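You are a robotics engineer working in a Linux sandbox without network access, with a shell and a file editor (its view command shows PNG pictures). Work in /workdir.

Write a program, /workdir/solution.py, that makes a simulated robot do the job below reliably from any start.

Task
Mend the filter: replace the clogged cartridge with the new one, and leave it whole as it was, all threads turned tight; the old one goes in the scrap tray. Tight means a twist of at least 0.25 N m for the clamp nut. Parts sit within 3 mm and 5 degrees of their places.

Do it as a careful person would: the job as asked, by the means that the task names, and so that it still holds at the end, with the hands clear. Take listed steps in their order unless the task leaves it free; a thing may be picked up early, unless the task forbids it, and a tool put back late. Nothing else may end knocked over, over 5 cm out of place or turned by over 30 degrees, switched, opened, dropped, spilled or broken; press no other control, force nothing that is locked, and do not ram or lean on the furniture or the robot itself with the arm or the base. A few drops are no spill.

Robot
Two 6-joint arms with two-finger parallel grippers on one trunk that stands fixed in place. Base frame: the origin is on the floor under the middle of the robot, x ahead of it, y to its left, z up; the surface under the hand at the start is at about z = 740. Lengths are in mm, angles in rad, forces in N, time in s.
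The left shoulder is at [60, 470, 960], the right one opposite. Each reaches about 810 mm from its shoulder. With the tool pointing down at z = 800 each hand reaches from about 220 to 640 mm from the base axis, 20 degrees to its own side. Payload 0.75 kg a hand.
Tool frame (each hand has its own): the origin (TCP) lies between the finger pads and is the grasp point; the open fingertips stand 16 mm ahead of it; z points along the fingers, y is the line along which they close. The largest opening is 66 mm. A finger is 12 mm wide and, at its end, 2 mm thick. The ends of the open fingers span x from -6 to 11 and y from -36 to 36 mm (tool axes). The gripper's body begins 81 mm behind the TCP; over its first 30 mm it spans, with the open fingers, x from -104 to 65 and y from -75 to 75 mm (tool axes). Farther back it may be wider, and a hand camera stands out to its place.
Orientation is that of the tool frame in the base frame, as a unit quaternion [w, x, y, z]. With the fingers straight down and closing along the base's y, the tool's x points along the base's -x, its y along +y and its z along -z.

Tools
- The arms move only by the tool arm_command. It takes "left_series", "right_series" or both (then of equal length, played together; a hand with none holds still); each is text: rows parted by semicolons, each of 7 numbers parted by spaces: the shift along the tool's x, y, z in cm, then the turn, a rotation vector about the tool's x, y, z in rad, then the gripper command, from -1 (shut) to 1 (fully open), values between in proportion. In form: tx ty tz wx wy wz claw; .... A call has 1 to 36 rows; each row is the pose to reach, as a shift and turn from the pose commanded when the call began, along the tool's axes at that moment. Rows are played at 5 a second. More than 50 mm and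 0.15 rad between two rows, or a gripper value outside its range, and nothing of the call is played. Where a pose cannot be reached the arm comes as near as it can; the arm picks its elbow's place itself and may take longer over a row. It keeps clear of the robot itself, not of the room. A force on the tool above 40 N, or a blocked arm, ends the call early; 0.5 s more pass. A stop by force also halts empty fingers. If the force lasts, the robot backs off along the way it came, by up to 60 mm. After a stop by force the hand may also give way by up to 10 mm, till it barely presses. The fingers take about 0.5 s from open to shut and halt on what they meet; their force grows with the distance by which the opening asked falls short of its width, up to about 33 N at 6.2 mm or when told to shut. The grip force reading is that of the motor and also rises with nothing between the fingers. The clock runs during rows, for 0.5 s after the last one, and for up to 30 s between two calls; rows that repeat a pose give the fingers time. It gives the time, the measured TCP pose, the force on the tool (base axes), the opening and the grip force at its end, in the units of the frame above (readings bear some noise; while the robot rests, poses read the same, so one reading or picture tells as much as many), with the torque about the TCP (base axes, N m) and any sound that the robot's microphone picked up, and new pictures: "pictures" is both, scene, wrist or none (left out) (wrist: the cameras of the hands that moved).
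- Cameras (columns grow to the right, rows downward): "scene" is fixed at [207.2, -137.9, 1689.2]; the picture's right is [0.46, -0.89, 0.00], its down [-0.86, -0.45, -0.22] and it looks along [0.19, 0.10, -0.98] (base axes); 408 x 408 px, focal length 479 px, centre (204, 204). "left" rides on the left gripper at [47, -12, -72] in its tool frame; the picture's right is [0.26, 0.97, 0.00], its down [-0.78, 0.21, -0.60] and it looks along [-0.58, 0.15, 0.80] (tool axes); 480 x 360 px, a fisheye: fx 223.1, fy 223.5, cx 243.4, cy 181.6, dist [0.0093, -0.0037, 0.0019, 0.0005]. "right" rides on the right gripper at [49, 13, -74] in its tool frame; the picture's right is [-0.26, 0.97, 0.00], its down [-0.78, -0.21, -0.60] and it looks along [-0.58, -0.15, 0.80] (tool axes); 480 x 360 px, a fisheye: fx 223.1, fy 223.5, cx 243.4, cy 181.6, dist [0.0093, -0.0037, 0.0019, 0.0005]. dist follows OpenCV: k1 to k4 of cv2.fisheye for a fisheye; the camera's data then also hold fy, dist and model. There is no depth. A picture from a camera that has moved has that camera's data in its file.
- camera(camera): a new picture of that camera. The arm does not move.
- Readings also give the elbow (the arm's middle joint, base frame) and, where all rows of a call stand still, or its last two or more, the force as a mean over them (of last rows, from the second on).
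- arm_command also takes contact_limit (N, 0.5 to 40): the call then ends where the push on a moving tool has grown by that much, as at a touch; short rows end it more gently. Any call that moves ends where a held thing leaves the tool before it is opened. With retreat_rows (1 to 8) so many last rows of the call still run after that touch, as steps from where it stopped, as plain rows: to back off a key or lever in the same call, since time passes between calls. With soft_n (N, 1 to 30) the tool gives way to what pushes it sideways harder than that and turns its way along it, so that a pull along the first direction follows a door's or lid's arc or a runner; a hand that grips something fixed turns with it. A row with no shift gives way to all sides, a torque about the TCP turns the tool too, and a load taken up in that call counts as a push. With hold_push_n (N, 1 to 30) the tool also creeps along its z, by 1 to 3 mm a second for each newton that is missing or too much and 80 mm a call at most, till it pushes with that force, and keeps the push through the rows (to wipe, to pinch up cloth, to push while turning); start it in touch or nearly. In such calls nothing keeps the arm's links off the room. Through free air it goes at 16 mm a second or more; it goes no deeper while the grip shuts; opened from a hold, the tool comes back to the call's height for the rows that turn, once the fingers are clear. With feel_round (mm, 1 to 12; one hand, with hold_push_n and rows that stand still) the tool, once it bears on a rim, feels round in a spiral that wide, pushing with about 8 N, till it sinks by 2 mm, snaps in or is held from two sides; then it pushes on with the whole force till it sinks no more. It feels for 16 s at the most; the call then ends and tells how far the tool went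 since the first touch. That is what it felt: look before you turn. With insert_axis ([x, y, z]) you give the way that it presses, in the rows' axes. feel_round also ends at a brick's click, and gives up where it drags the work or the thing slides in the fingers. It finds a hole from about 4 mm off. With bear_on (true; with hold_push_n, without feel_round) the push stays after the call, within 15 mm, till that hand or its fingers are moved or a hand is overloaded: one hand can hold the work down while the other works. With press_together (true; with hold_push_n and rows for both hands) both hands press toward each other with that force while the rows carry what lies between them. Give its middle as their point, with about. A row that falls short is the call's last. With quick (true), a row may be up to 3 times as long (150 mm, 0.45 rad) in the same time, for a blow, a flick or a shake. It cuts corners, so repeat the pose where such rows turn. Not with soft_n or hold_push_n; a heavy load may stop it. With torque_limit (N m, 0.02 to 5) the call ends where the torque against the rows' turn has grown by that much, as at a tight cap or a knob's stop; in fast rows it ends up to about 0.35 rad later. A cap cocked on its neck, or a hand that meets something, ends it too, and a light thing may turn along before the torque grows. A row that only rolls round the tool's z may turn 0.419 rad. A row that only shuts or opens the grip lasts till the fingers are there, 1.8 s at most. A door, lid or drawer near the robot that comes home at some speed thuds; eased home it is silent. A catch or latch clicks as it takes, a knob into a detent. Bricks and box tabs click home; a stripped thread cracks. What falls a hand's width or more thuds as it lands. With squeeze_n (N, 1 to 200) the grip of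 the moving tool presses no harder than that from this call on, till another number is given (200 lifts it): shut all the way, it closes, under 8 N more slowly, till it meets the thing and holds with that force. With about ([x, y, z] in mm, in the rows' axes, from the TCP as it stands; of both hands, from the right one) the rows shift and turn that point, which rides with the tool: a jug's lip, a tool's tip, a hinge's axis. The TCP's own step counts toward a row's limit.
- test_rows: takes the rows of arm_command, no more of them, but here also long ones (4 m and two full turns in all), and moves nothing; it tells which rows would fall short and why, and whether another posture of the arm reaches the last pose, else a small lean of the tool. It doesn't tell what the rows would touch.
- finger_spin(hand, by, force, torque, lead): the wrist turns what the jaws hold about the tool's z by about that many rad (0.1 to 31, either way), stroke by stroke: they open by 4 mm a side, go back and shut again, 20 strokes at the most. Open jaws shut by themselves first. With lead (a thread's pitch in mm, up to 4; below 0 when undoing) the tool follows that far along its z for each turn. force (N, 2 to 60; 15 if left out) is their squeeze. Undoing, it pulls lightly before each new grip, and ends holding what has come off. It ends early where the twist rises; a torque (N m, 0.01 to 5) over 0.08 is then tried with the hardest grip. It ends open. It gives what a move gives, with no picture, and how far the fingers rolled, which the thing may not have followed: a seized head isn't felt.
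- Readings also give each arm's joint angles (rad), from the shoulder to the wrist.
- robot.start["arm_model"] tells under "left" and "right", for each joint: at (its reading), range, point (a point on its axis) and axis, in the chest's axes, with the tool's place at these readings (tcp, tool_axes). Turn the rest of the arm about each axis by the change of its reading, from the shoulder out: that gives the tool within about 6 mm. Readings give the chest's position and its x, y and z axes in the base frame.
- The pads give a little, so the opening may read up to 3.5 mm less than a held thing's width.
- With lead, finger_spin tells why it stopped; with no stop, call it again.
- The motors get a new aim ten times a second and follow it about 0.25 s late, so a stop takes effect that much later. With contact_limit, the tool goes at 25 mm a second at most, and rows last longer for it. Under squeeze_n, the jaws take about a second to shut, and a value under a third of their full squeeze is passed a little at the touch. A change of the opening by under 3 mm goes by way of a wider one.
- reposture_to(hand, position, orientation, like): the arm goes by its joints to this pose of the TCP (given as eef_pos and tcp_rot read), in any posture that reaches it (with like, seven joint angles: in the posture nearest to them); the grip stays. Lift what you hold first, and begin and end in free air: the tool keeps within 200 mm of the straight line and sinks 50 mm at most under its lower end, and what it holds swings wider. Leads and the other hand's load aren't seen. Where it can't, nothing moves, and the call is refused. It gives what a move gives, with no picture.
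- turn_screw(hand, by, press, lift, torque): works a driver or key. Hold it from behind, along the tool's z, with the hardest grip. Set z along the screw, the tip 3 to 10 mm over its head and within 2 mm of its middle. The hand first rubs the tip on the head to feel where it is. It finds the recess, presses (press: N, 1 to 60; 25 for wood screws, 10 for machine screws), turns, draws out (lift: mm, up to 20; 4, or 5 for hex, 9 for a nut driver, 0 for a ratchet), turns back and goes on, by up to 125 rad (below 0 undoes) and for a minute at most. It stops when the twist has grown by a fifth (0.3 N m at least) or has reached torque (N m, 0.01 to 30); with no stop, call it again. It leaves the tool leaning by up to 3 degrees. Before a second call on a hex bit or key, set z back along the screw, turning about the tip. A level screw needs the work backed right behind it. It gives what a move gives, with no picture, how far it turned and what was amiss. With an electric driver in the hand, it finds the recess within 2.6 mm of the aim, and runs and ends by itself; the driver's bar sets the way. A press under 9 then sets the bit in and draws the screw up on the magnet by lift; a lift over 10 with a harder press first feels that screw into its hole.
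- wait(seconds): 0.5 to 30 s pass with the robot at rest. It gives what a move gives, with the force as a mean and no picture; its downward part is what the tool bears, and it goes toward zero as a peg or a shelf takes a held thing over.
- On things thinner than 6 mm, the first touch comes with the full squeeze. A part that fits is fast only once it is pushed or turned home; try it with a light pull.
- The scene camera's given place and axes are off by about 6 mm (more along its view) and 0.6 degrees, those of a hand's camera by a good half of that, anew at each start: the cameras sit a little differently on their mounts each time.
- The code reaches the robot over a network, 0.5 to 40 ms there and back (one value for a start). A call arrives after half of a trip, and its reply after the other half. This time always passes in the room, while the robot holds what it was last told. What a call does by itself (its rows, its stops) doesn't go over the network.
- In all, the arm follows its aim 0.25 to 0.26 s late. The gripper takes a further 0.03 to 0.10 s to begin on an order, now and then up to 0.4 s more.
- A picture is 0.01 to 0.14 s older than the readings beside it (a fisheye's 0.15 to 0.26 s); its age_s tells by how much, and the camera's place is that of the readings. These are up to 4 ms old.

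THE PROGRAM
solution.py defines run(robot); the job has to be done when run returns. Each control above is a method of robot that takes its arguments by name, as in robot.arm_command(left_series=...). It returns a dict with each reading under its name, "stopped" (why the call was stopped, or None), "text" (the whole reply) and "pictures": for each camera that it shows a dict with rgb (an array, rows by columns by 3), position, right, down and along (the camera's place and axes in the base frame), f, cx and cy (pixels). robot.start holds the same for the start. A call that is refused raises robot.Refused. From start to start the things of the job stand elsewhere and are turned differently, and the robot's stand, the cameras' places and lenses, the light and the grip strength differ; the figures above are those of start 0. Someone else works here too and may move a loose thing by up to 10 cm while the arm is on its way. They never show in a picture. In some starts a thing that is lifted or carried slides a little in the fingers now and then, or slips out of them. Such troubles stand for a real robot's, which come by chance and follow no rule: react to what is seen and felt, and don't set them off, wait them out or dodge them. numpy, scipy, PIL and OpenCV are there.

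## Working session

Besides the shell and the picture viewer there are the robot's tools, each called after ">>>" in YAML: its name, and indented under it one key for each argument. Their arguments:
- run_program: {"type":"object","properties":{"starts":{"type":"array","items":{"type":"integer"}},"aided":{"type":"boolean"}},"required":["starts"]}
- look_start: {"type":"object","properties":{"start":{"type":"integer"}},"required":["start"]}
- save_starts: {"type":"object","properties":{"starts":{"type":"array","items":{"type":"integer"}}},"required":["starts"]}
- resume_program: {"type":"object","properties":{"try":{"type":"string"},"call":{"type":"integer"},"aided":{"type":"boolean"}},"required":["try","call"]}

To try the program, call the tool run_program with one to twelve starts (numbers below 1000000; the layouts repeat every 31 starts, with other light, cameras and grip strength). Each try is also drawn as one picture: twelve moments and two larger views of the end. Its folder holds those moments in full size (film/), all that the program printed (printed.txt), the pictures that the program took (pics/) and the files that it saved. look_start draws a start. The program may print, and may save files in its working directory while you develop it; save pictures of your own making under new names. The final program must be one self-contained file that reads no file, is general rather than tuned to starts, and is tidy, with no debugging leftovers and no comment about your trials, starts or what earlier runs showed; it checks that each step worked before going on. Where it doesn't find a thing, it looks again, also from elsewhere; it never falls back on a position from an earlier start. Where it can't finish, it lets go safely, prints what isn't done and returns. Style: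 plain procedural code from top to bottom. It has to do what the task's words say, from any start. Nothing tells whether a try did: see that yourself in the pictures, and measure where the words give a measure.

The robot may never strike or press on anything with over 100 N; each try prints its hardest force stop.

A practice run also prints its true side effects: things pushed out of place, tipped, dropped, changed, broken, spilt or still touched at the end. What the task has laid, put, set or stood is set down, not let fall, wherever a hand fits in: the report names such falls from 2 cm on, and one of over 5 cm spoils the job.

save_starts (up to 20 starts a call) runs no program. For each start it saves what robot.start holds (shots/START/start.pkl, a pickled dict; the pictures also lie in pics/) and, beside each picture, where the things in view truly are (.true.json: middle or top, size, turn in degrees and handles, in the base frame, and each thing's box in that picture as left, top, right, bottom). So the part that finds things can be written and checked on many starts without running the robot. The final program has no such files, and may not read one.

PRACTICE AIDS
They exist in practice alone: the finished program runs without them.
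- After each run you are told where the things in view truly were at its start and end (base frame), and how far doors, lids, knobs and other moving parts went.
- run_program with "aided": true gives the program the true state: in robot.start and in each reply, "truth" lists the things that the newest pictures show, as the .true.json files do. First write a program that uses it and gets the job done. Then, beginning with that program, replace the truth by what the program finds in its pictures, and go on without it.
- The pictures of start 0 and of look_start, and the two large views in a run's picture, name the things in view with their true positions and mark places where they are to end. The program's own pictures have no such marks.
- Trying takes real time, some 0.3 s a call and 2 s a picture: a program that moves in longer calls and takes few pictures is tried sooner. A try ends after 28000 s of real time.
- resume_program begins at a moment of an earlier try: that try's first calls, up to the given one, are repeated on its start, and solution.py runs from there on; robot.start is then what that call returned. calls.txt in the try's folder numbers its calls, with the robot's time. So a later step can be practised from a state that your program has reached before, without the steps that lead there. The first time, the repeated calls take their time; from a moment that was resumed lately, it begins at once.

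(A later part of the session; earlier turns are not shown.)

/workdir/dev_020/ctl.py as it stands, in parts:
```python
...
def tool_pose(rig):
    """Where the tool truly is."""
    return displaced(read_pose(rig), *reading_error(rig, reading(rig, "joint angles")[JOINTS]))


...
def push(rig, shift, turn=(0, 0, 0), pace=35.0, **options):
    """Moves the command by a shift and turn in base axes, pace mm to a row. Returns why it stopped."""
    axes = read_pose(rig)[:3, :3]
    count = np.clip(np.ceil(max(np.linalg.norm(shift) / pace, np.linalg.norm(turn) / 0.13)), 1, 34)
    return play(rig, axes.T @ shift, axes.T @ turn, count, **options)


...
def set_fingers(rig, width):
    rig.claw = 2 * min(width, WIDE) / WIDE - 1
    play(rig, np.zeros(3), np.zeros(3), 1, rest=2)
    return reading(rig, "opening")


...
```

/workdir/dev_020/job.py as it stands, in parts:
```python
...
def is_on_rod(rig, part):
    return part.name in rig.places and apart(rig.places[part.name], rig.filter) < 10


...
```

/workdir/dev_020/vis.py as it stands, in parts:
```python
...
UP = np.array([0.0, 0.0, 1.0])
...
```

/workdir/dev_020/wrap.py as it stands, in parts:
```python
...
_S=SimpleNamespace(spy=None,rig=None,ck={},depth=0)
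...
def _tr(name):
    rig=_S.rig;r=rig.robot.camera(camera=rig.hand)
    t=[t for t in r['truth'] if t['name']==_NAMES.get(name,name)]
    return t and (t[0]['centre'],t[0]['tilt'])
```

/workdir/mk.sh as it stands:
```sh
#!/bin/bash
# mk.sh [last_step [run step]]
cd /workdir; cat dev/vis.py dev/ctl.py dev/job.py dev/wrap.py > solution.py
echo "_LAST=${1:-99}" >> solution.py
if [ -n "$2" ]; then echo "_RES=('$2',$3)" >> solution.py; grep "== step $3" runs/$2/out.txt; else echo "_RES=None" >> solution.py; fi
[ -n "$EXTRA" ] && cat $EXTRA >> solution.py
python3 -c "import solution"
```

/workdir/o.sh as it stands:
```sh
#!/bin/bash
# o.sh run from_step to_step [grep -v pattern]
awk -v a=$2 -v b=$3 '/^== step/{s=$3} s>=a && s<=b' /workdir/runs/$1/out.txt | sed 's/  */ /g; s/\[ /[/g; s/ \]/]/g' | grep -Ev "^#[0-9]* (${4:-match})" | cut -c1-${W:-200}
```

```bash
cd /workdir && W=190 ./o.sh 020_start8 0 7 "settle|close_on|measure " | head -120
```

```text
== step 0 survey call 0 t 0.0
#5 measure_mount 0.85 [48.1 -13.8 -75.7]
#5 search 0.86 filter at [481.2 62.5 812.] tilt 0 hd 0
#8 measure_mount 0.98 [48.1 -13.9 -75.7]
#26 search 0.89 scrap tray at [468. -122. 757.5] tilt 0 hd -33 err [3. -2. 0.5] tilt 0
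#26 search 0.71 new cartridge at [523.6 200.6 770.] tilt 0 hd -33 err [0.6 1.6 0.] tilt 0
#30 search 0.43 scrap tray at [443.7 -131.3 757.5] tilt 0 hd -33 err [-21.3 -11.3 0.5] tilt 0
#30 search 0.81 new cartridge at [518.7 200.1 770.] tilt 0 hd -33 err [-4.3 1.1 0.] tilt 0
== step 1 take_nut_off call 30 t 30.6
 #34 lower_over/move/push row 7: touch t38 tcp [464.7 59.4 871.5] ax [-0.1 0.2] op 66.2 F [6.9 -6.9 -0.3]
#96 draw_off_rod t131 tcp [464.3 61. 909.1] ax [-0.3 0.2] op 36.6 F [-5.7 6.5 -1.6] foot [-0.9 0.6 148.1]
#96 free_spot [353.9 200. 740.] twist 0.0
#102 check_hold [-1.2 -0.1 20.7] [0.5 -0.1] clamp nut at [381.6 171.6 853.1] tilt 2 hd 139 err [0.6 0.6 -0.9] tilt 1
 #107 lower_to/move/push row 8: touch t144 tcp [354.3 200.4 759.5] ax [-0.2 -0.1] op 36.6 F [0. 1.2 1.7] foot [-117.3 133.4 -1.3]
#107 lower_to t144 tcp [354.3 200.4 759.5] ax [-0.2 -0.1] op 36.6 F [0. 1.2 1.7] foot [-117.3 133.4 -1.3]
#109 let_go t147 tcp [350.6 203.3 799.2] ax [-1.3 0.6] op 65.6 F [-0.2 0.3 -2.8]
#111 recognise 0.97 clamp nut at [354.1 200.1 753.8] tilt 0 hd -8 err [0.1 1.1 -0.2] tilt 0
== step 2 take_dome_off call 111 t 147.8
#111 plan_grip lean 0.20 twist 0.00 stretch 544 cost 0
#127 draw_off_rod t166 tcp [461.3 62.4 962.] ax [7.4 -9.] op 56.5 F [-0.2 -0.4 -3.9] foot [-1.9 -0.4 152.8]
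#127 free_spot [330.3 57.1 740.] twist 0.0
#132 check_hold [11. -0.5 67.4] [-11.1 0.4] dome at [349.5 25.8 884.8] tilt 2 hd 118 err [-0.5 -0.2 -0.2] tilt 2
 #138 lower_to/move/push row 7: touch t178 tcp [329.1 58.7 807.9] ax [5.6 -9.6] op 56.5 F [-0.6 0.2 -0.3] foot [-134.8 -10.6 -0.4]
#138 lower_to t178 tcp [329.1 58.7 807.9] ax [5.6 -9.6] op 56.5 F [-0.6 0.2 -0.3] foot [-134.8 -10.6 -0.4]
#140 let_go t180 tcp [324.2 65.2 846.6] ax [4.8 -8.5] op 65.9 F [-0.5 -0.3 -2.3]
#142 recognise 0.64 dome at [330.6 56.9 777.7] tilt 0 hd -79 err [0.6 -0.1 -0.3] tilt 0
== step 3 scrap_old_cartridge call 142 t 181.3
#142 plan_grip lean 0.60 twist 0.00 stretch 463 cost 0
#151 draw_off_rod RAISED the clogged cartridge slipped out of the fingers t193 tcp [459.5 67.7 875.5] ax [20.8 -23.3] op 26.8 F [0.6 0.2 -2.7] foot [-3.1 4.7 79.]
Trying again: the clogged cartridge slipped out of the fingers.
#157 seat_gap -0.9 [465.0, 61.0, 818.0]
#157 plan_grip lean 0.60 twist 0.00 stretch 463 cost 0
#168 draw_off_rod t212 tcp [463.3 64.3 950.2] ax [21.4 -23.9] op 36.3 F [2.6 -1.6 -3.1] foot [1.3 0.8 154.8]
#172 check_hold [24.8 0.3 48.5] [-32.8 -0.2] clogged cartridge at [432.4 -106.8 842.8] tilt 1 hd -150 err [-0.6 -1.8 0.8] tilt 2
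 #176 lower_to/move/push row 6: touch t221 tcp [424. -92.8 799.5] ax [16.6 -28.7] op 36.3 F [0.6 -0.8 0.5] foot [-28.4 -161.2 5.6]
#176 lower_to t221 tcp [424. -92.8 799.5] ax [16.6 -28.7] op 36.3 F [0.6 -0.8 0.5] foot [-28.4 -161.2 5.6]
#178 let_go t224 tcp [417.9 -84.5 835.7] ax [16.1 -28.4] op 52.0 F [5.9 -6.5 -2.7]
#180 look_again clogged cartridge at [428. -99.4 774.6] tilt 0 hd -4 err [-1. -1.4 0.6] tilt 0
== step 4 fit_new_cartridge call 180 t 224.5
#180 plan_grip lean 0.24 twist 0.00 stretch 478 cost 2
#185 recognise 0.89 new cartridge at [523.2 199.8 769.9] tilt 0 hd 22 err [0.2 0.8 -0.1] tilt 0
#190 look_again new cartridge at [523.2 199.6 770.] tilt 0 hd -159 err [0.2 0.6 0.] tilt 0
#199 check_hold [8.9 -0.1 52.8] [-12.9 0.1] new cartridge at [467.6 56.3 928.5] tilt 1 hd 126 err [-0.4 0.3 1.5] tilt 0
#207 ease_down t252 tcp [463. 62.4 915.4] ax [8.5 -9.5] op 35.9 F [0.7 -1.5 1.6] foot [-0. 0. 121.9]
 #208 lower_to/move/push row 22: touch t256 tcp [462.7 61.5 842.7] ax [8.7 -9.9] op 35.9 F [-1.8 1.7 0.6] foot [-0.1 -1.3 49.2]
#208 lower_to t256 tcp [462.7 61.5 842.7] ax [8.7 -9.9] op 35.9 F [-1.8 1.7 0.6] foot [-0.1 -1.3 49.2]
#210 check_hold [8.6 0. 53.1] [-12.6 -0.] new cartridge at [464.9 58.9 819.1] tilt 0 hd 119 err [-0.1 -0.1 1.1] tilt 0
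#210 put_on_rod t258 tcp [462.6 61.6 842.8] ax [8.6 -9.8] op 35.9 F [-0.9 0.6 -0.5] foot [0.1 -1.3 49.1]
#212 let_go t261 tcp [457.8 66.3 878.8] ax [7.5 -8.8] op 65.7 F [0. 0.1 -2.5]
#214 seat_gap 1.0 [465.0, 59.0, 818.0]
== step 5 fit_dome call 214 t 261.6
#214 plan_grip lean 0.20 twist 0.00 stretch 464 cost 0
#219 recognise 0.68 dome at [330.6 57. 777.6] tilt 0 hd -54 err [0.6 -0. -0.4] tilt 0
#224 look_again dome at [330.1 56.9 776.9] tilt 0 hd -53 err [0.1 -0.1 -1.1] tilt 0
#232 check_hold [12.9 0. 70.] [-11.8 -0.1] dome at [469. 56.8 937.1] tilt 1 hd 129 err [-0. -0.2 0.1] tilt 2
#246 ease_down t292 tcp [463.8 60.9 857.6] ax [8.2 -8.8] op 56.6 F [0.7 -0.8 1.8] foot [0.4 -0.4 46.4]
 #247 lower_to/move/push row 4: touch t293 tcp [463.9 60.3 852.] ax [8. -8.8] op 56.6 F [1.5 -3.3 0.6] foot [0.2 -1.1 40.8]
#247 lower_to t293 tcp [463.9 60.3 852.] ax [8. -8.8] op 56.6 F [1.5 -3.3 0.6] foot [0.2 -1.1 40.8]
#249 check_hold [13.2 0.1 69.8] [-11.9 -0.1] dome at [463.9 59.7 819.] tilt 0 hd -45 err [-0.1 -0.3 1.] tilt 0
#249 put_on_rod t294 tcp [463. 60.8 852.] ax [7.6 -8.7] op 56.6 F [1.6 -0.3 0.2] foot [-1.3 -0.2 41.]
#251 let_go t298 tcp [456.5 66.3 887.9] ax [6.1 -7.4] op 66.0 F [-0.4 0.5 -2.3]
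#253 seat_gap 0.7 [464.0, 60.0, 818.0]
== step 6 fit_nut call 253 t 298.5
#253 plan_grip lean 0.00 twist 0.00 stretch 401 cost 0
#258 recognise 0.95 clamp nut at [354.1 200.4 753.9] tilt 0 hd 109 err [0.1 1.4 -0.1] tilt 0
#263 look_again clamp nut at [354.2 199.8 753.3] tilt 0 hd 41 err [0.2 0.8 -0.7] tilt 0
#271 check_hold [-2.5 -0.1 22.1] [0.2 0.7] clamp nut at [466.8 58.2 908.6] tilt 2 hd 108 err [-0.2 0.2 -0.4] tilt 2
#280 ease_down t325 tcp [463.4 61.1 887.2] ax [0.5 0.6] op 36.4 F [1.2 -1.1 1.6] foot [0.2 -0.6 125.]
#282 check_hold [-2.5 -0.2 22.] [0.3 0.9] clamp nut at [465.1 59.9 877.2] tilt 0 hd 86 err [0.1 -0.1 0.2] tilt 0
#282 put_on_rod t326 tcp [463.3 61.6 885.3] ax [0.5 0.6] op 36.3 F [2.1 -0.7 4.6] foot [0.1 -0.2 123.2]
#285 seat_gap 7.3 [465.0, 60.0, 877.0]
 #338 transfer/screw_on/roll row 19: the torque grew by the amount asked t421 tcp [464.3 61.3 880.1] ax [-0.4 0.8] op 36.6 F [-6.1 5.6 -3.4] foot [-0.9 1.7 115.4]
#351 wrench n=9 0.44
#353 let_go t435 tcp [463.9 61. 915.4] ax [0.4 -0.2] op 66.2 F [-1. -0.2 -1.7]
#355 seat_gap 0.2 [465.0, 60.0, 870.0]
Done: the filter is whole and tight, and the clogged cartridge is in the tray.
```

```bash
cd /workdir && for r in runs/020_*; do echo $r; grep -E "^#[0-9]* (recognise|look_again|seat_gap|wrench)" $r/out.txt | sed 's/  */ /g; s/\[ /[/g; s/ \]/]/g; s/ at \[[^]]*\]//; s/hd [-0-9]*//' | cut -c1-100; done
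```

```text
runs/020_start34
#108 recognise 0.96 clamp nut tilt 0  err [-0.6 -0.9 -0.] tilt 0
#133 recognise 0.71 dome tilt 0  err [-0.2 -0.5 -0.1] tilt 0
#165 look_again clogged cartridge tilt 0  err [0.1 -1.8 -1.1] tilt 0
#170 recognise 0.91 new cartridge tilt 0  err [-0.5 0.2 -0.1] tilt 0
#175 look_again new cartridge tilt 0  err [-0.5 -0.1 -0.3] tilt 0
#198 seat_gap -0.4 [416.0, 60.0, 818.0]
#203 recognise 0.70 dome tilt 0  err [-0.4 -0.4 -0.2] tilt 0
#208 look_again dome tilt 0  err [-0.4 -0.5 -0.2] tilt 0
#238 seat_gap -0.1 [414.0, 61.0, 818.0]
#243 recognise 0.95 clamp nut tilt 0  err [-0.3 -0.7 -0.3] tilt 0
#248 look_again clamp nut tilt 0  err [-0.8 -0.8 -0.1] tilt 0
#272 seat_gap 7.1 [415.0, 60.0, 877.0]
#328 wrench n=6 0.43
#332 seat_gap -0.4 [415.0, 60.0, 870.0]
runs/020_start37
#90 recognise 0.95 clamp nut tilt 0  err [-0.8 -1.9 1.] tilt 0
#122 recognise 0.60 dome tilt 0  err [-0.5 0.2 0.] tilt 0
#149 look_again clogged cartridge tilt 0  err [0.7 -3.1 0.6] tilt 0
#154 recognise 0.70 new cartridge tilt 0  err [-1.8 -0.6 -0.1] tilt 0
#159 look_again new cartridge tilt 0  err [-1.9 -0.9 -0.] tilt 0
#188 seat_gap 0.2 [416.0, 59.0, 818.0]
#193 recognise 0.61 dome tilt 0  err [-0.2 0.6 -0.5] tilt 0
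#198 look_again dome tilt 0  err [-0.8 0.4 -0.4] tilt 0
#225 seat_gap 0.1 [416.0, 60.0, 818.0]
#230 recognise 0.94 clamp nut tilt 0  err [-0.7 -1.9 0.5] tilt 0
#235 look_again clamp nut tilt 0  err [-1.3 -2.1 1.1] tilt 0
#254 seat_gap 7.6 [415.0, 60.0, 877.0]
#297 wrench n=5 0.48
#301 seat_gap 0.4 [415.0, 60.0, 870.0]
runs/020_start41
#99 recognise 0.95 clamp nut tilt 0  err [0.3 -0.3 -0.3] tilt 0
#126 recognise 0.56 dome tilt 0  err [0.3 1.3 0.1] tilt 0
#153 look_again clogged cartridge tilt 0  err [0.7 -1. -0.5] tilt 0
#158 recognise 0.92 new cartridge tilt 0  err [0.9 1.6 -0.2] tilt 0
#163 look_again new cartridge tilt 0  err [0.2 1.5 0.1] tilt 0
#189 seat_gap 0.9 [465.0, 60.0, 818.0]
#194 recognise 0.55 dome tilt 0  err [0.5 1.3 -0.2] tilt 0
#199 look_again dome tilt 0  err [0.7 1. -0.2] tilt 0
#232 seat_gap 0.8 [465.0, 60.0, 818.0]
#237 recognise 0.93 clamp nut tilt 0  err [0.6 -0.4 -0.2] tilt 0
#242 look_again clamp nut tilt 0  err [0.4 0.3 -0.5] tilt 0
#261 seat_gap 7.5 [465.0, 60.0, 877.0]
#316 wrench n=5 0.43
#320 seat_gap -0.3 [465.0, 60.0, 870.0]
runs/020_start6
#96 recognise 0.96 clamp nut tilt 0  err [-1.1 -0.2 -0.6] tilt 0
#126 recognise 0.64 dome tilt 0  err [-0.7 -1.3 0.4] tilt 0
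#152 look_again clogged cartridge tilt 0  err [-0.2 -1.9 0.5] tilt 0
#157 recognise 0.71 new cartridge tilt 0  err [-1.5 0.4 -0.3] tilt 0
#163 look_again new cartridge tilt 0  err [-1.6 0.3 -0.4] tilt 0
#194 seat_gap 0.2 [414.0, 60.0, 818.0]
#199 recognise 0.78 dome tilt 0  err [-0.9 -0.9 0.3] tilt 0
#204 look_again dome tilt 0  err [-1.4 -1.4 0.8] tilt 0
#241 seat_gap 0.3 [415.0, 60.0, 818.0]
#246 recognise 0.94 clamp nut tilt 0  err [-1.1 0.4 -0.3] tilt 0
#251 look_again clamp nut tilt 0  err [-1.4 -0.6 -0.8] tilt 0
#270 seat_gap 7.1 [415.0, 60.0, 877.0]
#333 wrench n=16 0.43
#337 seat_gap 0.0 [415.0, 60.0, 870.0]
runs/020_start64
#95 recognise 0.96 clamp nut tilt 0  err [-0.3 -0.8 0.3] tilt 0
#124 recognise 0.51 dome tilt 0  err [0.9 0.2 0.4] tilt 0
#150 look_again clogged cartridge tilt 0  err [-0.2 -0.2 -0.3] tilt 0
#155 recognise 0.91 new cartridge tilt 0  err [0.8 0.1 -0.1] tilt 0
#160 look_again new cartridge tilt 0  err [0.4 0.2 -0.2] tilt 0
#185 seat_gap 0.7 [465.0, 109.0, 818.0]
#190 recognise 0.57 dome tilt 0  err [0.8 0.4 0.] tilt 0
#195 look_again dome tilt 0  err [0.8 -0.2 -0.1] tilt 0
#223 seat_gap 0.4 [464.0, 110.0, 818.0]
#228 recognise 0.94 clamp nut tilt 0  err [-0.5 -0.6 0.2] tilt 0
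#233 look_again clamp nut tilt 0  err [-0.5 -0.8 0.1] tilt 0
#253 seat_gap 7.5 [465.0, 110.0, 877.0]
#300 wrench n=6 0.42
#304 seat_gap 0.0 [465.0, 110.0, 870.0]
runs/020_start8
#111 recognise 0.97 clamp nut tilt 0  err [0.1 1.1 -0.2] tilt 0
#142 recognise 0.64 dome tilt 0  err [0.6 -0.1 -0.3] tilt 0
#157 seat_gap -0.9 [465.0, 61.0, 818.0]
#180 look_again clogged cartridge tilt 0  err [-1. -1.4 0.6] tilt 0
#185 recognise 0.89 new cartridge tilt 0  err [0.2 0.8 -0.1] tilt 0
#190 look_again new cartridge tilt 0  err [0.2 0.6 0.] tilt 0
#214 seat_gap 1.0 [465.0, 59.0, 818.0]
#219 recognise 0.68 dome tilt 0  err [0.6 -0. -0.4] tilt 0
#224 look_again dome tilt 0  err [0.1 -0.1 -1.1] tilt 0
#253 seat_gap 0.7 [464.0, 60.0, 818.0]
#258 recognise 0.95 clamp nut tilt 0  err [0.1 1.4 -0.1] tilt 0
#263 look_again clamp nut tilt 0  err [0.2 0.8 -0.7] tilt 0
#285 seat_gap 7.3 [465.0, 60.0, 877.0]
#351 wrench n=9 0.44
#355 seat_gap 0.2 [465.0, 60.0, 870.0]
```

View /workdir/runs/020_start6/film.png

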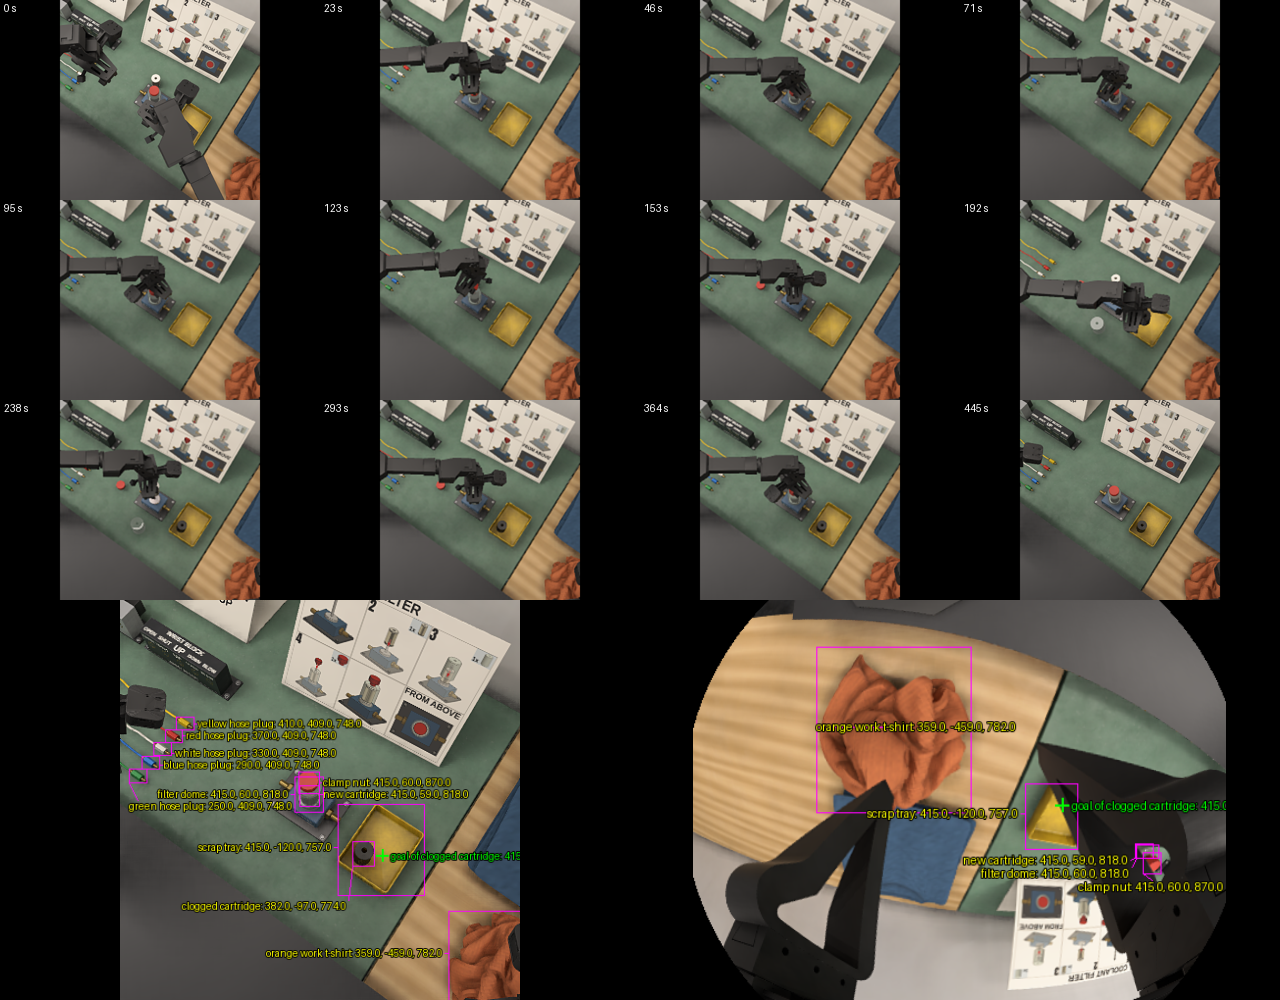

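```bash
cd /workdir && cat > tmp/drop.py <<'EOF'
import re as _re
_fetch=fetch
def _start_no():
    import json
    key='%.1f %.1f %.1f'%(*_S.spy.start['left_eef_pos'][:2],_S.spy.start['pictures']['scene']['f'])
    for k in range(100):
        try:
            fd=_os.open('/workdir/tmp/slots/%d'%k,_os.O_CREAT|_os.O_EXCL|_os.O_WRONLY);_os.write(fd,key.encode());_os.close(fd);return k
        except FileExistsError:
            if open('/workdir/tmp/slots/%d'%k).read()==key: return k
_done=set()
def fetch(rig,part,goals):
    if not hasattr(_S,'sc'):
        _S.sc=_SCEN[_start_no()%len(_SCEN)]
    where='rod' if is_on_rod(rig,part) else 'table'
    _fetch(rig,part,goals)
    for k,(name,w,lift,side,tilt) in enumerate(_S.sc):
        if globals()[name] is part and w==where and k not in _done:
            _done.add(k)
            x=tool_pose(rig)[:3,1]
            push(rig,lift*UP,pace=20)
            push(rig,np.array([*side,0.]),tilt*x)
            claw,rig.held=rig.claw,None
            set_fingers(rig,66);rig.robot.wait(seconds=2)
            print('Trying FORCED',name,w,lift,side,tilt,_tr(part.name))
            rig.claw,rig.held=claw,part
            return
EOF
cat > tmp/s1.py <<'EOF'
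_SCEN=[[('NUT','rod',8,(0,0),0)],[('NUT','rod',8,(6,3),0)],[('NUT','rod',8,(-5,5),0.1)],
[('NEW','table',35,(0,0),0),('DOME','table',35,(0,0),0),('NUT','table',35,(0,0),0)],
[('NEW','table',30,(0,0),0.7)],[('DOME','table',30,(0,0),0.8)],[('NUT','table',30,(0,0),0.7)],
[('OLD','rod',0,(-40,-100),0)]]
EOF
cat tmp/drop.py tmp/s1.py > tmp/x.py; rm -rf tmp/slots; mkdir tmp/slots; chmod 777 tmp/slots; EXTRA=tmp/x.py ./mk.sh && echo ok
```

```text
ok
```

>>> run_program:
  starts: [63,65,66,68,69,70,71,72]
  aided: true

```text
start 63: the program ran to its end; ended at 527 s after 407 calls; force stops 0; side effects: none; picture: runs/021_start63/film.png
truly, at the start (base frame, mm): new cartridge middle [294.0, 209.0, 770.0], turned 31.0 degrees; filter dome middle [415.0, 110.0, 818.0], turned -90.0 degrees; clamp nut middle [415.0, 110.0, 870.0], turned -90.0 degrees; clogged cartridge middle [415.0, 110.0, 818.0], turned -90.0 degrees; scrap top [415.0, -70.0, 744.0], turned -90.0 degrees; scrap tray middle [415.0, -70.0, 757.0], turned -90.0 degrees; white hose plug middle [330.0, 459.0, 748.0], turned 90.0 degrees; red hose plug middle [370.0, 459.0, 748.0], turned 90.0 degrees; blue hose plug middle [290.0, 459.0, 748.0], turned 90.0 degrees; yellow hose plug middle [410.0, 459.0, 748.0], turned 90.0 degrees; filter leaflet middle [637.0, 123.0, 873.0], turned -80.0 degrees; green hose plug middle [250.0, 459.0, 748.0], turned 90.0 degrees; orange work t-shirt middle [359.0, -409.0, 782.0], its own corners (two of the hem, then the upper outer ends) [[404.0, -314.0, 742.0], [257.0, -380.0, 742.0], [264.0, -431.0, 753.0], [408.0, -375.0, 741.0]], the middle of its top edge [264.0, -448.0, 742.0], 13% lying open
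truly, at the end (base frame, mm): new cartridge middle [416.0, 110.0, 818.0], turned -60.0 degrees; filter dome middle [415.0, 109.0, 818.0], turned -90.0 degrees; clamp nut middle [415.0, 110.0, 870.0], turned -62.0 degrees; clogged cartridge middle [401.0, -61.0, 774.0], turned -102.0 degrees; scrap top [415.0, -70.0, 744.0], turned -90.0 degrees; orange work t-shirt middle [359.0, -409.0, 782.0], its own corners (two of the hem, then the upper outer ends) [[404.0, -314.0, 742.0], [257.0, -380.0, 742.0], [264.0, -431.0, 753.0], [408.0, -375.0, 741.0]], the middle of its top edge [264.0, -448.0, 742.0], 13% lying open; white hose plug middle [330.0, 459.0, 748.0], turned 90.0 degrees; red hose plug middle [370.0, 459.0, 748.0], turned 90.0 degrees; yellow hose plug middle [410.0, 459.0, 748.0], turned 90.0 degrees
Trying FORCED NEW table 30 (0, 0) 0.7 ([294.0, 203.0, 759.0], 90)
Trying again: the new cartridge slipped out of the fingers.
Done: the filter is whole and tight, and the clogged cartridge is in the tray.

start 65: the program ran to its end; ended at 432 s after 337 calls; force stops 0; side effects: none; picture: runs/021_start65/film.png
truly, at the start (base frame, mm): new cartridge middle [461.0, 250.0, 770.0], turned -98.0 degrees; filter dome middle [415.0, 60.0, 818.0], turned -90.0 degrees; clamp nut middle [415.0, 60.0, 870.0], turned -90.0 degrees; clogged cartridge middle [415.0, 60.0, 818.0], turned -90.0 degrees; scrap top [415.0, -120.0, 744.0], turned -90.0 degrees; scrap tray middle [415.0, -120.0, 757.0], turned -90.0 degrees; white hose plug middle [330.0, 409.0, 748.0], turned 90.0 degrees; blue hose plug middle [290.0, 409.0, 748.0], turned 90.0 degrees; red hose plug middle [370.0, 409.0, 748.0], turned 90.0 degrees; green hose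 plug middle [250.0, 409.0, 748.0], turned 90.0 degrees; yellow hose plug middle [410.0, 409.0, 748.0], turned 90.0 degrees; filter leaflet middle [683.0, 150.0, 873.0], turned -79.0 degrees
truly, at the end (base frame, mm): new cartridge middle [416.0, 59.0, 818.0], turned -120.0 degrees; filter dome middle [416.0, 60.0, 818.0], turned -89.0 degrees; clamp nut middle [415.0, 60.0, 870.0], turned -149.0 degrees; clogged cartridge middle [379.0, -100.0, 774.0], turned -164.0 degrees; scrap top [415.0, -121.0, 744.0], turned -90.0 degrees; orange work t-shirt middle [359.0, -459.0, 782.0], its own corners (two of the hem, then the upper outer ends) [[404.0, -364.0, 742.0], [257.0, -430.0, 742.0], [264.0, -481.0, 753.0], [408.0, -425.0, 741.0]], the middle of its top edge [264.0, -498.0, 742.0], 13% lying open; green hose plug middle [250.0, 409.0, 748.0], turned 90.0 degrees; blue hose plug middle [290.0, 409.0, 748.0], turned 90.0 degrees; white hose plug middle [330.0, 409.0, 748.0], turned 90.0 degrees; red hose plug middle [370.0, 409.0, 748.0], turned 90.0 degrees; yellow hose plug middle [410.0, 409.0, 748.0], turned 90.0 degrees; scrap tray middle [415.0, -121.0, 757.0], turned -90.0 degrees
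Trying FORCED OLD rod 0 (-40, -100) 0 ([402.0, -36.0, 770.0], 0)
Trying again: the clogged cartridge slipped out of the fingers.
Done: the filter is whole and tight, and the clogged cartridge is in the tray.

start 66: the program ran to its end; ended at 531 s after 394 calls; force stops 0; side effects: none; picture: runs/021_start66/film.png
truly, at the start (base frame, mm): new cartridge middle [456.0, 169.0, 770.0], turned 178.0 degrees; filter dome middle [415.0, 60.0, 818.0], turned -90.0 degrees; clamp nut middle [415.0, 60.0, 870.0], turned -90.0 degrees; clogged cartridge middle [415.0, 60.0, 818.0], turned -90.0 degrees; scrap top [415.0, -120.0, 744.0], turned -90.0 degrees; scrap tray middle [415.0, -120.0, 757.0], turned -90.0 degrees; blue hose plug middle [290.0, 409.0, 748.0], turned 90.0 degrees; white hose plug middle [330.0, 409.0, 748.0], turned 90.0 degrees; green hose plug middle [250.0, 409.0, 748.0], turned 90.0 degrees; red hose plug middle [370.0, 409.0, 748.0], turned 90.0 degrees; yellow hose plug middle [410.0, 409.0, 748.0], turned 90.0 degrees
truly, at the end (base frame, mm): new cartridge middle [415.0, 61.0, 818.0], turned -125.0 degrees; filter dome middle [414.0, 60.0, 818.0], turned -90.0 degrees; clamp nut middle [415.0, 60.0, 870.0], turned -80.0 degrees; clogged cartridge middle [377.0, -99.0, 774.0], turned -105.0 degrees; scrap top [415.0, -120.0, 744.0], turned -90.0 degrees; orange work t-shirt middle [359.0, -459.0, 782.0], its own corners (two of the hem, then the upper outer ends) [[404.0, -364.0, 742.0], [257.0, -430.0, 742.0], [264.0, -481.0, 753.0], [408.0, -425.0, 741.0]], the middle of its top edge [264.0, -498.0, 742.0], 13% lying open; red hose plug middle [370.0, 409.0, 748.0], turned 90.0 degrees; yellow hose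 plug middle [410.0, 409.0, 748.0], turned 90.0 degrees; scrap tray middle [415.0, -120.0, 757.0], turned -90.0 degrees
Trying FORCED NUT rod 8 (0, 0) 0 ([389.0, 286.0, 754.0], 180)
Trying again: the clamp nut slipped out of the fingers.
Done: the filter is whole and tight, and the clogged cartridge is in the tray.

start 68: the program ran to its end; ended at 555 s after 410 calls; force stops 0; side effects: none; picture: runs/021_start68/film.png
truly, at the start (base frame, mm): new cartridge middle [490.0, 107.0, 770.0], turned 83.0 degrees; filter dome middle [415.0, 60.0, 818.0], turned -90.0 degrees; clamp nut middle [415.0, 60.0, 870.0], turned -90.0 degrees; clogged cartridge middle [415.0, 60.0, 818.0], turned -90.0 degrees; scrap top [415.0, -120.0, 744.0], turned -90.0 degrees; scrap tray middle [415.0, -120.0, 757.0], turned -90.0 degrees; orange work t-shirt middle [359.0, -459.0, 782.0], its own corners (two of the hem, then the upper outer ends) [[404.0, -364.0, 742.0], [257.0, -430.0, 742.0], [264.0, -481.0, 753.0], [408.0, -425.0, 741.0]], the middle of its top edge [264.0, -498.0, 742.0], 13% lying open; green hose plug middle [250.0, 409.0, 748.0], turned 90.0 degrees; blue hose plug middle [290.0, 409.0, 748.0], turned 90.0 degrees
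truly, at the end (base frame, mm): new cartridge middle [415.0, 61.0, 818.0], turned -6.0 degrees; filter dome middle [415.0, 60.0, 818.0], turned -89.0 degrees; clamp nut middle [415.0, 60.0, 870.0], turned -27.0 degrees; clogged cartridge middle [382.0, -96.0, 774.0], turned -103.0 degrees; scrap top [415.0, -120.0, 744.0], turned -90.0 degrees; orange work t-shirt middle [359.0, -459.0, 782.0], its own corners (two of the hem, then the upper outer ends) [[404.0, -364.0, 742.0], [257.0, -430.0, 742.0], [264.0, -481.0, 753.0], [408.0, -425.0, 741.0]], the middle of its top edge [264.0, -498.0, 742.0], 13% lying open; green hose plug middle [250.0, 409.0, 748.0], turned 90.0 degrees; white hose plug middle [330.0, 409.0, 748.0], turned 90.0 degrees; red hose plug middle [370.0, 409.0, 748.0], turned 90.0 degrees; yellow hose plug middle [410.0, 409.0, 748.0], turned 90.0 degrees; scrap tray middle [415.0, -120.0, 757.0], turned -90.0 degrees
Trying FORCED NUT rod 8 (6, 3) 0 ([391.0, 226.0, 754.0], 180)
Trying again: the clamp nut slipped out of the fingers.
Done: the filter is whole and tight, and the clogged cartridge is in the tray.

start 69: the program ran to its end; ended at 532 s after 391 calls; force stops 0; side effects: none; picture: runs/021_start69/film.png
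truly, at the start (base frame, mm): new cartridge middle [531.0, 301.0, 770.0], turned -145.0 degrees; filter dome middle [465.0, 110.0, 818.0], turned -90.0 degrees; clamp nut middle [465.0, 110.0, 870.0], turned -90.0 degrees; clogged cartridge middle [465.0, 110.0, 818.0], turned -90.0 degrees; scrap top [465.0, -70.0, 744.0], turned -90.0 degrees; scrap tray middle [465.0, -70.0, 757.0], turned -90.0 degrees; blue hose plug middle [340.0, 459.0, 748.0], turned 90.0 degrees; green hose plug middle [300.0, 459.0, 748.0], turned 90.0 degrees; white hose plug middle [380.0, 459.0, 748.0], turned 90.0 degrees; red hose plug middle [420.0, 459.0, 748.0], turned 90.0 degrees; yellow hose plug middle [460.0, 459.0, 748.0], turned 90.0 degrees; orange work t-shirt middle [409.0, -409.0, 782.0], its own corners (two of the hem, then the upper outer ends) [[454.0, -313.0, 742.0], [307.0, -380.0, 742.0], [314.0, -431.0, 753.0], [458.0, -375.0, 741.0]], the middle of its top edge [314.0, -448.0, 742.0], 13% lying open
truly, at the end (base frame, mm): new cartridge middle [466.0, 111.0, 818.0], turned -167.0 degrees; filter dome middle [464.0, 110.0, 818.0], turned -90.0 degrees; clamp nut middle [465.0, 110.0, 870.0], turned 62.0 degrees; clogged cartridge middle [427.0, -45.0, 774.0], turned -102.0 degrees; scrap top [465.0, -70.0, 744.0], turned -90.0 degrees; orange work t-shirt middle [409.0, -409.0, 782.0], its own corners (two of the hem, then the upper outer ends) [[454.0, -313.0, 742.0], [307.0, -380.0, 742.0], [314.0, -431.0, 753.0], [458.0, -375.0, 741.0]], the middle of its top edge [314.0, -448.0, 742.0], 13% lying open; green hose plug middle [300.0, 459.0, 748.0], turned 90.0 degrees; blue hose plug middle [340.0, 459.0, 748.0], turned 90.0 degrees; white hose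 plug middle [380.0, 459.0, 748.0], turned 90.0 degrees; red hose plug middle [420.0, 459.0, 748.0], turned 90.0 degrees; yellow hose plug middle [460.0, 459.0, 748.0], turned 90.0 degrees
Trying FORCED NUT table 30 (0, 0) 0.7 ([322.0, 112.0, 754.0], 180)
Trying again: the clamp nut slipped out of the fingers.
Done: the filter is whole and tight, and the clogged cartridge is in the tray.

start 70: the program ran to its end; ended at 485 s after 362 calls; force stops 0; side effects: none; picture: runs/021_start70/film.png
truly, at the start (base frame, mm): new cartridge middle [523.0, 199.0, 770.0], turned 44.0 degrees; filter dome middle [465.0, 60.0, 818.0], turned -90.0 degrees; clamp nut middle [465.0, 60.0, 870.0], turned -90.0 degrees; clogged cartridge middle [465.0, 60.0, 818.0], turned -90.0 degrees; scrap top [465.0, -120.0, 744.0], turned -90.0 degrees; scrap tray middle [465.0, -120.0, 757.0], turned -90.0 degrees; green hose plug middle [300.0, 409.0, 748.0], turned 90.0 degrees; blue hose plug middle [340.0, 409.0, 748.0], turned 90.0 degrees; white hose plug middle [380.0, 409.0, 748.0], turned 90.0 degrees; red hose plug middle [420.0, 409.0, 748.0], turned 90.0 degrees; yellow hose plug middle [460.0, 409.0, 748.0], turned 90.0 degrees
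truly, at the end (base frame, mm): new cartridge middle [465.0, 61.0, 818.0], turned 29.0 degrees; filter dome middle [465.0, 61.0, 818.0], turned -90.0 degrees; clamp nut middle [465.0, 60.0, 870.0], turned 27.0 degrees; clogged cartridge middle [429.0, -99.0, 774.0], turned -103.0 degrees; scrap top [465.0, -120.0, 744.0], turned -90.0 degrees; orange work t-shirt middle [409.0, -459.0, 782.0], its own corners (two of the hem, then the upper outer ends) [[454.0, -364.0, 742.0], [307.0, -430.0, 742.0], [314.0, -481.0, 753.0], [458.0, -425.0, 741.0]], the middle of its top edge [314.0, -498.0, 742.0], 13% lying open; white hose plug middle [380.0, 409.0, 748.0], turned 90.0 degrees; red hose plug middle [420.0, 409.0, 748.0], turned 90.0 degrees; yellow hose plug middle [460.0, 409.0, 748.0], turned 90.0 degrees
Trying FORCED NUT rod 8 (-5, 5) 0.1 ([366.0, 166.0, 756.0], 53)
Trying again: the clamp nut slipped out of the fingers.
Done: the filter is whole and tight, and the clogged cartridge is in the tray.

start 71: the program ran to its end; ended at 245 s after 187 calls; force stops 0; side effects: none; picture: runs/021_start71/film.png
truly, at the start (base frame, mm): new cartridge middle [303.0, 130.0, 770.0], turned 147.0 degrees; filter dome middle [415.0, 60.0, 818.0], turned -90.0 degrees; clamp nut middle [415.0, 60.0, 870.0], turned -90.0 degrees; clogged cartridge middle [415.0, 60.0, 818.0], turned -90.0 degrees; scrap top [415.0, -120.0, 744.0], turned -90.0 degrees; scrap tray middle [415.0, -120.0, 757.0], turned -90.0 degrees; white hose plug middle [330.0, 409.0, 748.0], turned 90.0 degrees; blue hose plug middle [290.0, 409.0, 748.0], turned 90.0 degrees; red hose plug middle [370.0, 409.0, 748.0], turned 90.0 degrees; green hose plug middle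 [250.0, 409.0, 748.0], turned 90.0 degrees; yellow hose plug middle [410.0, 409.0, 748.0], turned 90.0 degrees
truly, at the end (base frame, mm): new cartridge middle [293.0, 147.0, 770.0], turned 149.0 degrees; filter dome middle [275.0, -14.0, 778.0], turned -106.0 degrees; clamp nut middle [393.0, 232.0, 754.0], turned -99.0 degrees; clogged cartridge middle [374.0, -96.0, 774.0], turned -103.0 degrees; scrap top [415.0, -120.0, 744.0], turned -90.0 degrees; orange work t-shirt middle [359.0, -459.0, 782.0], its own corners (two of the hem, then the upper outer ends) [[404.0, -363.0, 742.0], [257.0, -430.0, 742.0], [264.0, -481.0, 753.0], [408.0, -425.0, 741.0]], the middle of its top edge [264.0, -498.0, 742.0], 13% lying open; green hose plug middle [250.0, 409.0, 748.0], turned 90.0 degrees; blue hose plug middle [290.0, 409.0, 748.0], turned 90.0 degrees; scrap tray middle [415.0, -120.0, 757.0], turned -90.0 degrees
Trying FORCED NEW table 35 (0, 0) 0 ([293.0, 147.0, 770.0], 0)
Trying again: the new cartridge slipped out of the fingers.
Stopped: the hand cannot get at the new cartridge. Not done: fit the new cartridge; put the dome back; screw t

start 72: the program ran to its end; ended at 723 s after 517 calls; force stops 0; side effects: none; picture: runs/021_start72/film.png
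truly, at the start (base frame, mm): new cartridge middle [463.0, 299.0, 770.0], turned 140.0 degrees; filter dome middle [465.0, 60.0, 818.0], turned -90.0 degrees; clamp nut middle [465.0, 60.0, 870.0], turned -90.0 degrees; clogged cartridge middle [465.0, 60.0, 818.0], turned -90.0 degrees; scrap top [465.0, -120.0, 744.0], turned -90.0 degrees; blue hose plug middle [340.0, 409.0, 748.0], turned 90.0 degrees; green hose plug middle [300.0, 409.0, 748.0], turned 90.0 degrees; white hose plug middle [380.0, 409.0, 748.0], turned 90.0 degrees; red hose plug middle [420.0, 409.0, 748.0], turned 90.0 degrees; yellow hose plug middle [460.0, 409.0, 748.0], turned 90.0 degrees; scrap tray middle [465.0, -120.0, 757.0], turned -90.0 degrees
truly, at the end (base frame, mm): new cartridge middle [464.0, 60.0, 818.0], turned 118.0 degrees; filter dome middle [540.0, 272.0, 769.0], turned -23.0 degrees; clamp nut middle [333.0, 164.0, 754.0], turned -120.0 degrees; clogged cartridge middle [434.0, -102.0, 774.0], turned -103.0 degrees; scrap top [465.0, -120.0, 744.0], turned -90.0 degrees; orange work t-shirt middle [409.0, -459.0, 782.0], its own corners (two of the hem, then the upper outer ends) [[454.0, -364.0, 742.0], [307.0, -430.0, 742.0], [314.0, -481.0, 753.0], [458.0, -425.0, 741.0]], the middle of its top edge [314.0, -498.0, 742.0], 13% lying open; white hose plug middle [380.0, 409.0, 748.0], turned 90.0 degrees; red hose plug middle [420.0, 409.0, 748.0], turned 90.0 degrees; yellow hose plug middle [460.0, 409.0, 748.0], turned 90.0 degrees
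ying again: the dome is not where it was.
Trying again: the dome is not where it was.
Trying again: the dome is not where it was.
Trying again: the dome is not where it was.
Trying again: the dome is not where it was.
Trying again: the dome is not where it was.
Trying again: the dome is not where it was.
Stopped: the dome keeps getting lost. Not done: put the dome back; screw the clamp nut tight.
```

```bash
cd /workdir && W=170 ./o.sh 021_start71 4 7 "settle|close_on|measure " | head -30; W=170 ./o.sh 021_start72 5 7 "settle|close_on|measure " | head -50; cat tmp/off.py; cat tmp/v.py
```

```text
== step 4 fit_new_cartridge call 156 t 207.0
#156 plan_grip lean 0.16 twist 0.00 stretch 391 cost 0
#161 recognise 0.81 new cartridge at [304.1 130.7 769.9] tilt 0 hd -15 err [1.1 0.7 -0.1] tilt 0
#166 look_again new cartridge at [304.4 131.3 769.7] tilt 0 hd 161 err [1.4 1.3 -0.3] tilt 0
Trying FORCED NEW table 35 (0, 0) 0 ([293.0, 147.0, 770.0], 0)
#175 put_on_rod RAISED the new cartridge slipped out of the fingers t229 tcp [295.7 140.1 959.6] ax [4.9 -5.6] op 26.7 F [-0.8 -0.6 -2.1] foot [-116.5 84.8 163.9]
Trying again: the new cartridge slipped out of the fingers.
#179 seat_gap inf [293.0, 147.0, 770.0]
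#181 search 0.70 new cartridge at [650.1 3.7 759.] tilt 90 hd 2 err [357.1 -143.3 -11.] tilt 0
#184 recognise 0.30 new cartridge at [666.4 9.1 759.1] tilt 90 hd -2 err [373.4 -137.9 -10.9] tilt 0
#184 plan_grip RAISED the hand cannot get at the new cartridge t240 tcp [498.7 115.4 909.5] ax [33.3 -27.7] op 66.2 F [4.3 -4.4 -1.]
Stopped: the hand cannot get at the new cartridge. Not done: fit the new cartridge; put the dome back; screw the clamp nut tight.
== step 5 fit_dome call 183 t 236.8
#183 plan_grip lean 0.20 twist 0.00 stretch 493 cost 0
#188 recognise 0.66 dome at [327.4 17.4 777.7] tilt 0 hd -59 err [0.4 1.4 -0.3] tilt 0
#193 look_again dome at [327.1 17.5 777.9] tilt 1 hd -69 err [0.1 1.5 -0.1] tilt 0
 #200 transfer/fetch/push ['left hand out of reach, approached as far as the arm can: row 6 (row 6: joint 2 at its end (1 is at the shoulder); short by 1.0 mm and 0.087 r
Trying FORCED DOME table 30 (0, 0) 0.8 ([331.0, 14.0, 769.0], 90)
#204 put_on_rod RAISED the dome slipped out of the fingers t260 tcp [320.2 19.1 966.9] ax [-5.2 6.4] op 45.1 F [5. -9.8 1.4] foot [-155. -30.5 160.3]
Trying again: the dome slipped out of the fingers.
#208 seat_gap inf [331.0, 14.0, 769.0]
#210 search 0.73 dome at [488.5 43.9 768.] tilt 90 hd 87 err [157.5 29.9 -1.] tilt 90
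#213 recognise 0.26 dome at [469.6 56.6 783.9] tilt 0 hd -112 err [138.6 42.6 14.9] tilt 90
#213 search 0.71 dome at [666.7 -5. 768.] tilt 90 hd 87 err [335.7 -19. -1.] tilt 90
 #214 travel/move/push ["left hand out of reach, approached as far as the arm can: row 6 (row 6: the arm can't take that pose from this posture; short by 11.0 mm and 0.08
#216 recognise 0.28 dome at [653.4 1.5 768.1] tilt 90 hd -126 err [322.4 -12.5 -0.9] tilt 90
#220 search 0.82 dome at [508.7 17.4 768.] tilt 90 hd 147 err [177.7 3.4 -1.] tilt 90
#223 recognise 0.20 dome at [478.8 47.6 774.1] tilt 90 hd 87 err [147.8 33.6 5.1] tilt 90
#223 search 0.81 dome at [513.4 11. 768.] tilt 90 hd 147 err [182.4 -3. -1.] tilt 90
#225 recognise 0.25 dome at [480.1 46.6 774.] tilt 90 hd 88 err [149.1 32.6 5.] tilt 90
#227 search 0.79 dome at [335.7 23.2 768.] tilt 90 hd 117 err [4.7 9.2 -1.] tilt 90
#230 recognise 0.49 dome at [331.4 14.8 768.] tilt 90 hd 123 err [0.4 0.8 -1.] tilt 90
#230 plan_grip lean 0.06 twist 0.08 stretch 516 cost 0
#233 recognise 0.36 dome at [331.5 15. 768.5] tilt 90 hd -57 err [0.5 1. -0.5] tilt 90
#233 plan_grip lean 0.06 twist 0.08 stretch 532 cost 0
#235 recognise 0.36 dome at [331.2 15.2 768.7] tilt 90 hd -57 err [0.2 1.2 -0.3] tilt 90
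#240 look_again RAISED the dome is not where it was t311 tcp [336.7 5.6 783.7] ax [2.2 -3.4] op 65.9 F [-1. 2. 0.6]
Trying again: the dome is not where it was.
#247 seat_gap inf [331.0, 14.0, 769.0]
#249 search 0.73 dome at [487.8 44. 768.] tilt 90 hd 87 err [156.8 30. -1.] tilt 90
#252 recognise 0.21 dome at [470.2 56.5 784.] tilt 180 hd -99 err [139.2 42.5 15.] tilt 90
#252 search 0.71 dome at [667.2 -8.6 768.] tilt 90 hd 87 err [336.2 -22.6 -1.] tilt 90
 #253 travel/move/push ["left hand out of reach, approached as far as the arm can: row 7 (row 7: the arm can't take that pose from this posture; short by 13.0 mm and 0.10
 #254 travel/move/push ["left hand out of reach, approached as far as the arm can: row 1 (row 1: the arm can't take that pose from this posture; short by 16.0 mm and 0.10
#256 recognise 0.25 dome at [671.9 2. 768.2] tilt 90 hd -124 err [340.9 -12. -0.8] tilt 90
#260 search 0.81 dome at [508.8 13.5 768.] tilt 90 hd 147 err [177.8 -0.5 -1.] tilt 90
#263 recognise 0.17 dome at [483.5 59.8 774.1] tilt 90 hd -128 err [152.5 45.8 5.1] tilt 90
#263 search 0.80 dome at [514.7 7.3 768.] tilt 90 hd 147 err [183.7 -6.7 -1.] tilt 90
#265 recognise 0.25 dome at [479.3 54.6 784.] tilt 180 hd 40 err [148.3 40.6 15.] tilt 90
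#267 search 0.79 dome at [332.3 20.2 768.] tilt 90 hd 117 err [1.3 6.2 -1.] tilt 90
#270 recognise 0.48 dome at [331.2 14.7 767.9] tilt 90 hd 123 err [0.2 0.7 -1.1] tilt 90
#270 plan_grip lean 0.06 twist 0.08 stretch 516 cost 0
#273 recognise 0.36 dome at [331.5 15.2 768.5] tilt 90 hd -57 err [0.5 1.2 -0.5] tilt 90
#273 plan_grip lean 0.06 twist 0.08 stretch 532 cost 0
#275 recognise 0.35 dome at [331.5 15.2 768.4] tilt 90 hd -57 err [0.5 1.2 -0.6] tilt 90
#281 look_again RAISED the dome is not where it was t367 tcp [336.2 5.8 783.2] ax [2.1 -3.1] op 65.9 F [-2. 2.8 1.9]
Trying again: the dome is not where it was.
#288 seat_gap inf [331.0, 14.0, 769.0]
#290 search 0.73 dome at [487.9 44. 768.] tilt 90 hd 87 err [156.9 30. -1.] tilt 90
#293 recognise 0.22 dome at [468.1 56.6 783.9] tilt 0 hd 132 err [137.1 42.6 14.9] tilt 90
#293 search 0.70 dome at [667.3 -8.6 768.] tilt 90 hd 87 err [336.3 -22.6 -1.] tilt 90
 #295 travel/move/push ["left hand out of reach, approached as far as the arm can: row 7 (row 7: the arm can't take that pose from this posture; short by 12.0 mm and 0.10
import sys; sys.path[:0]=['dev','tmp','.']
from dbg import *
import os; os.system("cat dev/vis.py dev/ctl.py dev/job.py > tmp/core.py")
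import core as S
from types import SimpleNamespace
def load(run):
    L=log(run);st=pickle.load(open(f'runs/{run}/states.pkl','rb'));return L,st
def rig_at(L,st,i):
    rig=SimpleNamespace(**pickle.loads(st[i]));rig.robot=SimpleNamespace(start=L[0][3])
    rig.reply=[r for n,t,k,r in L[:i] if 'left_eef_pos' in r][-1]
    cam=L[i][2]['camera'];pic=S.balanced(L[i][3]['pictures'][cam])
    if cam!='scene':
        mount=rig.mounts[cam][0]
        pic=dict(pic,fingers=S.finger_mask(pic,mount,S.reading(rig,'opening')),pose=S.tool_pose(rig)@mount)
    else: pic['pose']=S.displaced(pic['pose'],rig.scene_error)
    c=[t for t in L[0][3]['truth'] if t['name']=='clamp nut'][0]['centre']
    F=rig.filter if rig.filter[0,0]>0 else rig.filter@S.frame(turn=np.pi*S.UP)
    W=S.frame([c[0],c[1],740])@S.inverse(F)
    return rig,pic,W,{t['name']:t for t in L[i][3].get('truth',[])}
def overlay(pic,thing,pose,k=2,crop=(130,40,370,280),gain=1):
    im=cv2.resize(np.uint8(np.clip((pic['colour'][:,:,::-1]-128)*gain+128,0,255)),None,fx=k,fy=k,interpolation=cv2.INTER_CUBIC)
    P,px,n,ch=(S.dome_edges if thing is S.DOME else S.visible_edges)(pic,S.inverse(pic['pose'])@pose,thing.shapes)
    f,c=S.find_edges(pic,px,n,ch,3)
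    for a,b,cc in zip(px,f,c):
        cv2.circle(im,tuple(np.round((a+.5)*k-.5).astype(int)),1,(0,255,0) if np.hypot(*(a-b))<1.2 and cc>.2 else (0,0,255),-1)
    return im[crop[1]*k:crop[3]*k,crop[0]*k:crop[2]*k]
import sys; sys.path[:0]=['dev','tmp']
from dbg import *
# usage: v.py run cols scale crop|- idx...
run=sys.argv[1];L=log(run);ims=[]
for a in sys.argv[5:]:
    lo,hi=(map(int,a.split('-')) if '-' in a else (int(a),int(a)))
    for i in range(lo,min(hi+1,len(L))):
        for c,p in (L[i][3].get('pictures') or {}).items():
            im=p['rgb'][:,:,::-1].copy()
            if sys.argv[4]!='-':
                x0,y0,x1,y1=map(int,sys.argv[4].split(','));im=im[y0:y1,x0:x1]
            k=float(sys.argv[3]);im=cv2.resize(im,None,fx=k,fy=k,interpolation=cv2.INTER_CUBIC if k>1 else cv2.INTER_AREA)
            cv2.putText(im,f'{i}{c[0]}',(3,14),0,.5,(0,255,255),1);ims.append(im)
mont(ims,'tmp/a.png',int(sys.argv[2]),1)
```

```bash
cd /workdir && python3 tmp/v.py 021_start72 3 1 - 210 213 216 220 227 230 233 240 267 && cp tmp/a.png tmp/b.png && python3 tmp/v.py 021_start71 3 1 - 179 181 184; grep -n "seat_gap inf" runs/021_start72/out.txt | cut -c1-80
```

```text
102:#208 seat_gap inf [331.0, 14.0, 769.0]
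121:#247 seat_gap inf [331.0, 14.0, 769.0]
141:#288 seat_gap inf [331.0, 14.0, 769.0]
160:#326 seat_gap inf [331.0, 14.0, 769.0]
192:#387 seat_gap inf [540.0, 272.0, 769.0]
208:#419 seat_gap inf [540.0, 272.0, 769.0]
244:#498 seat_gap inf [540.0, 272.0, 769.0]
```

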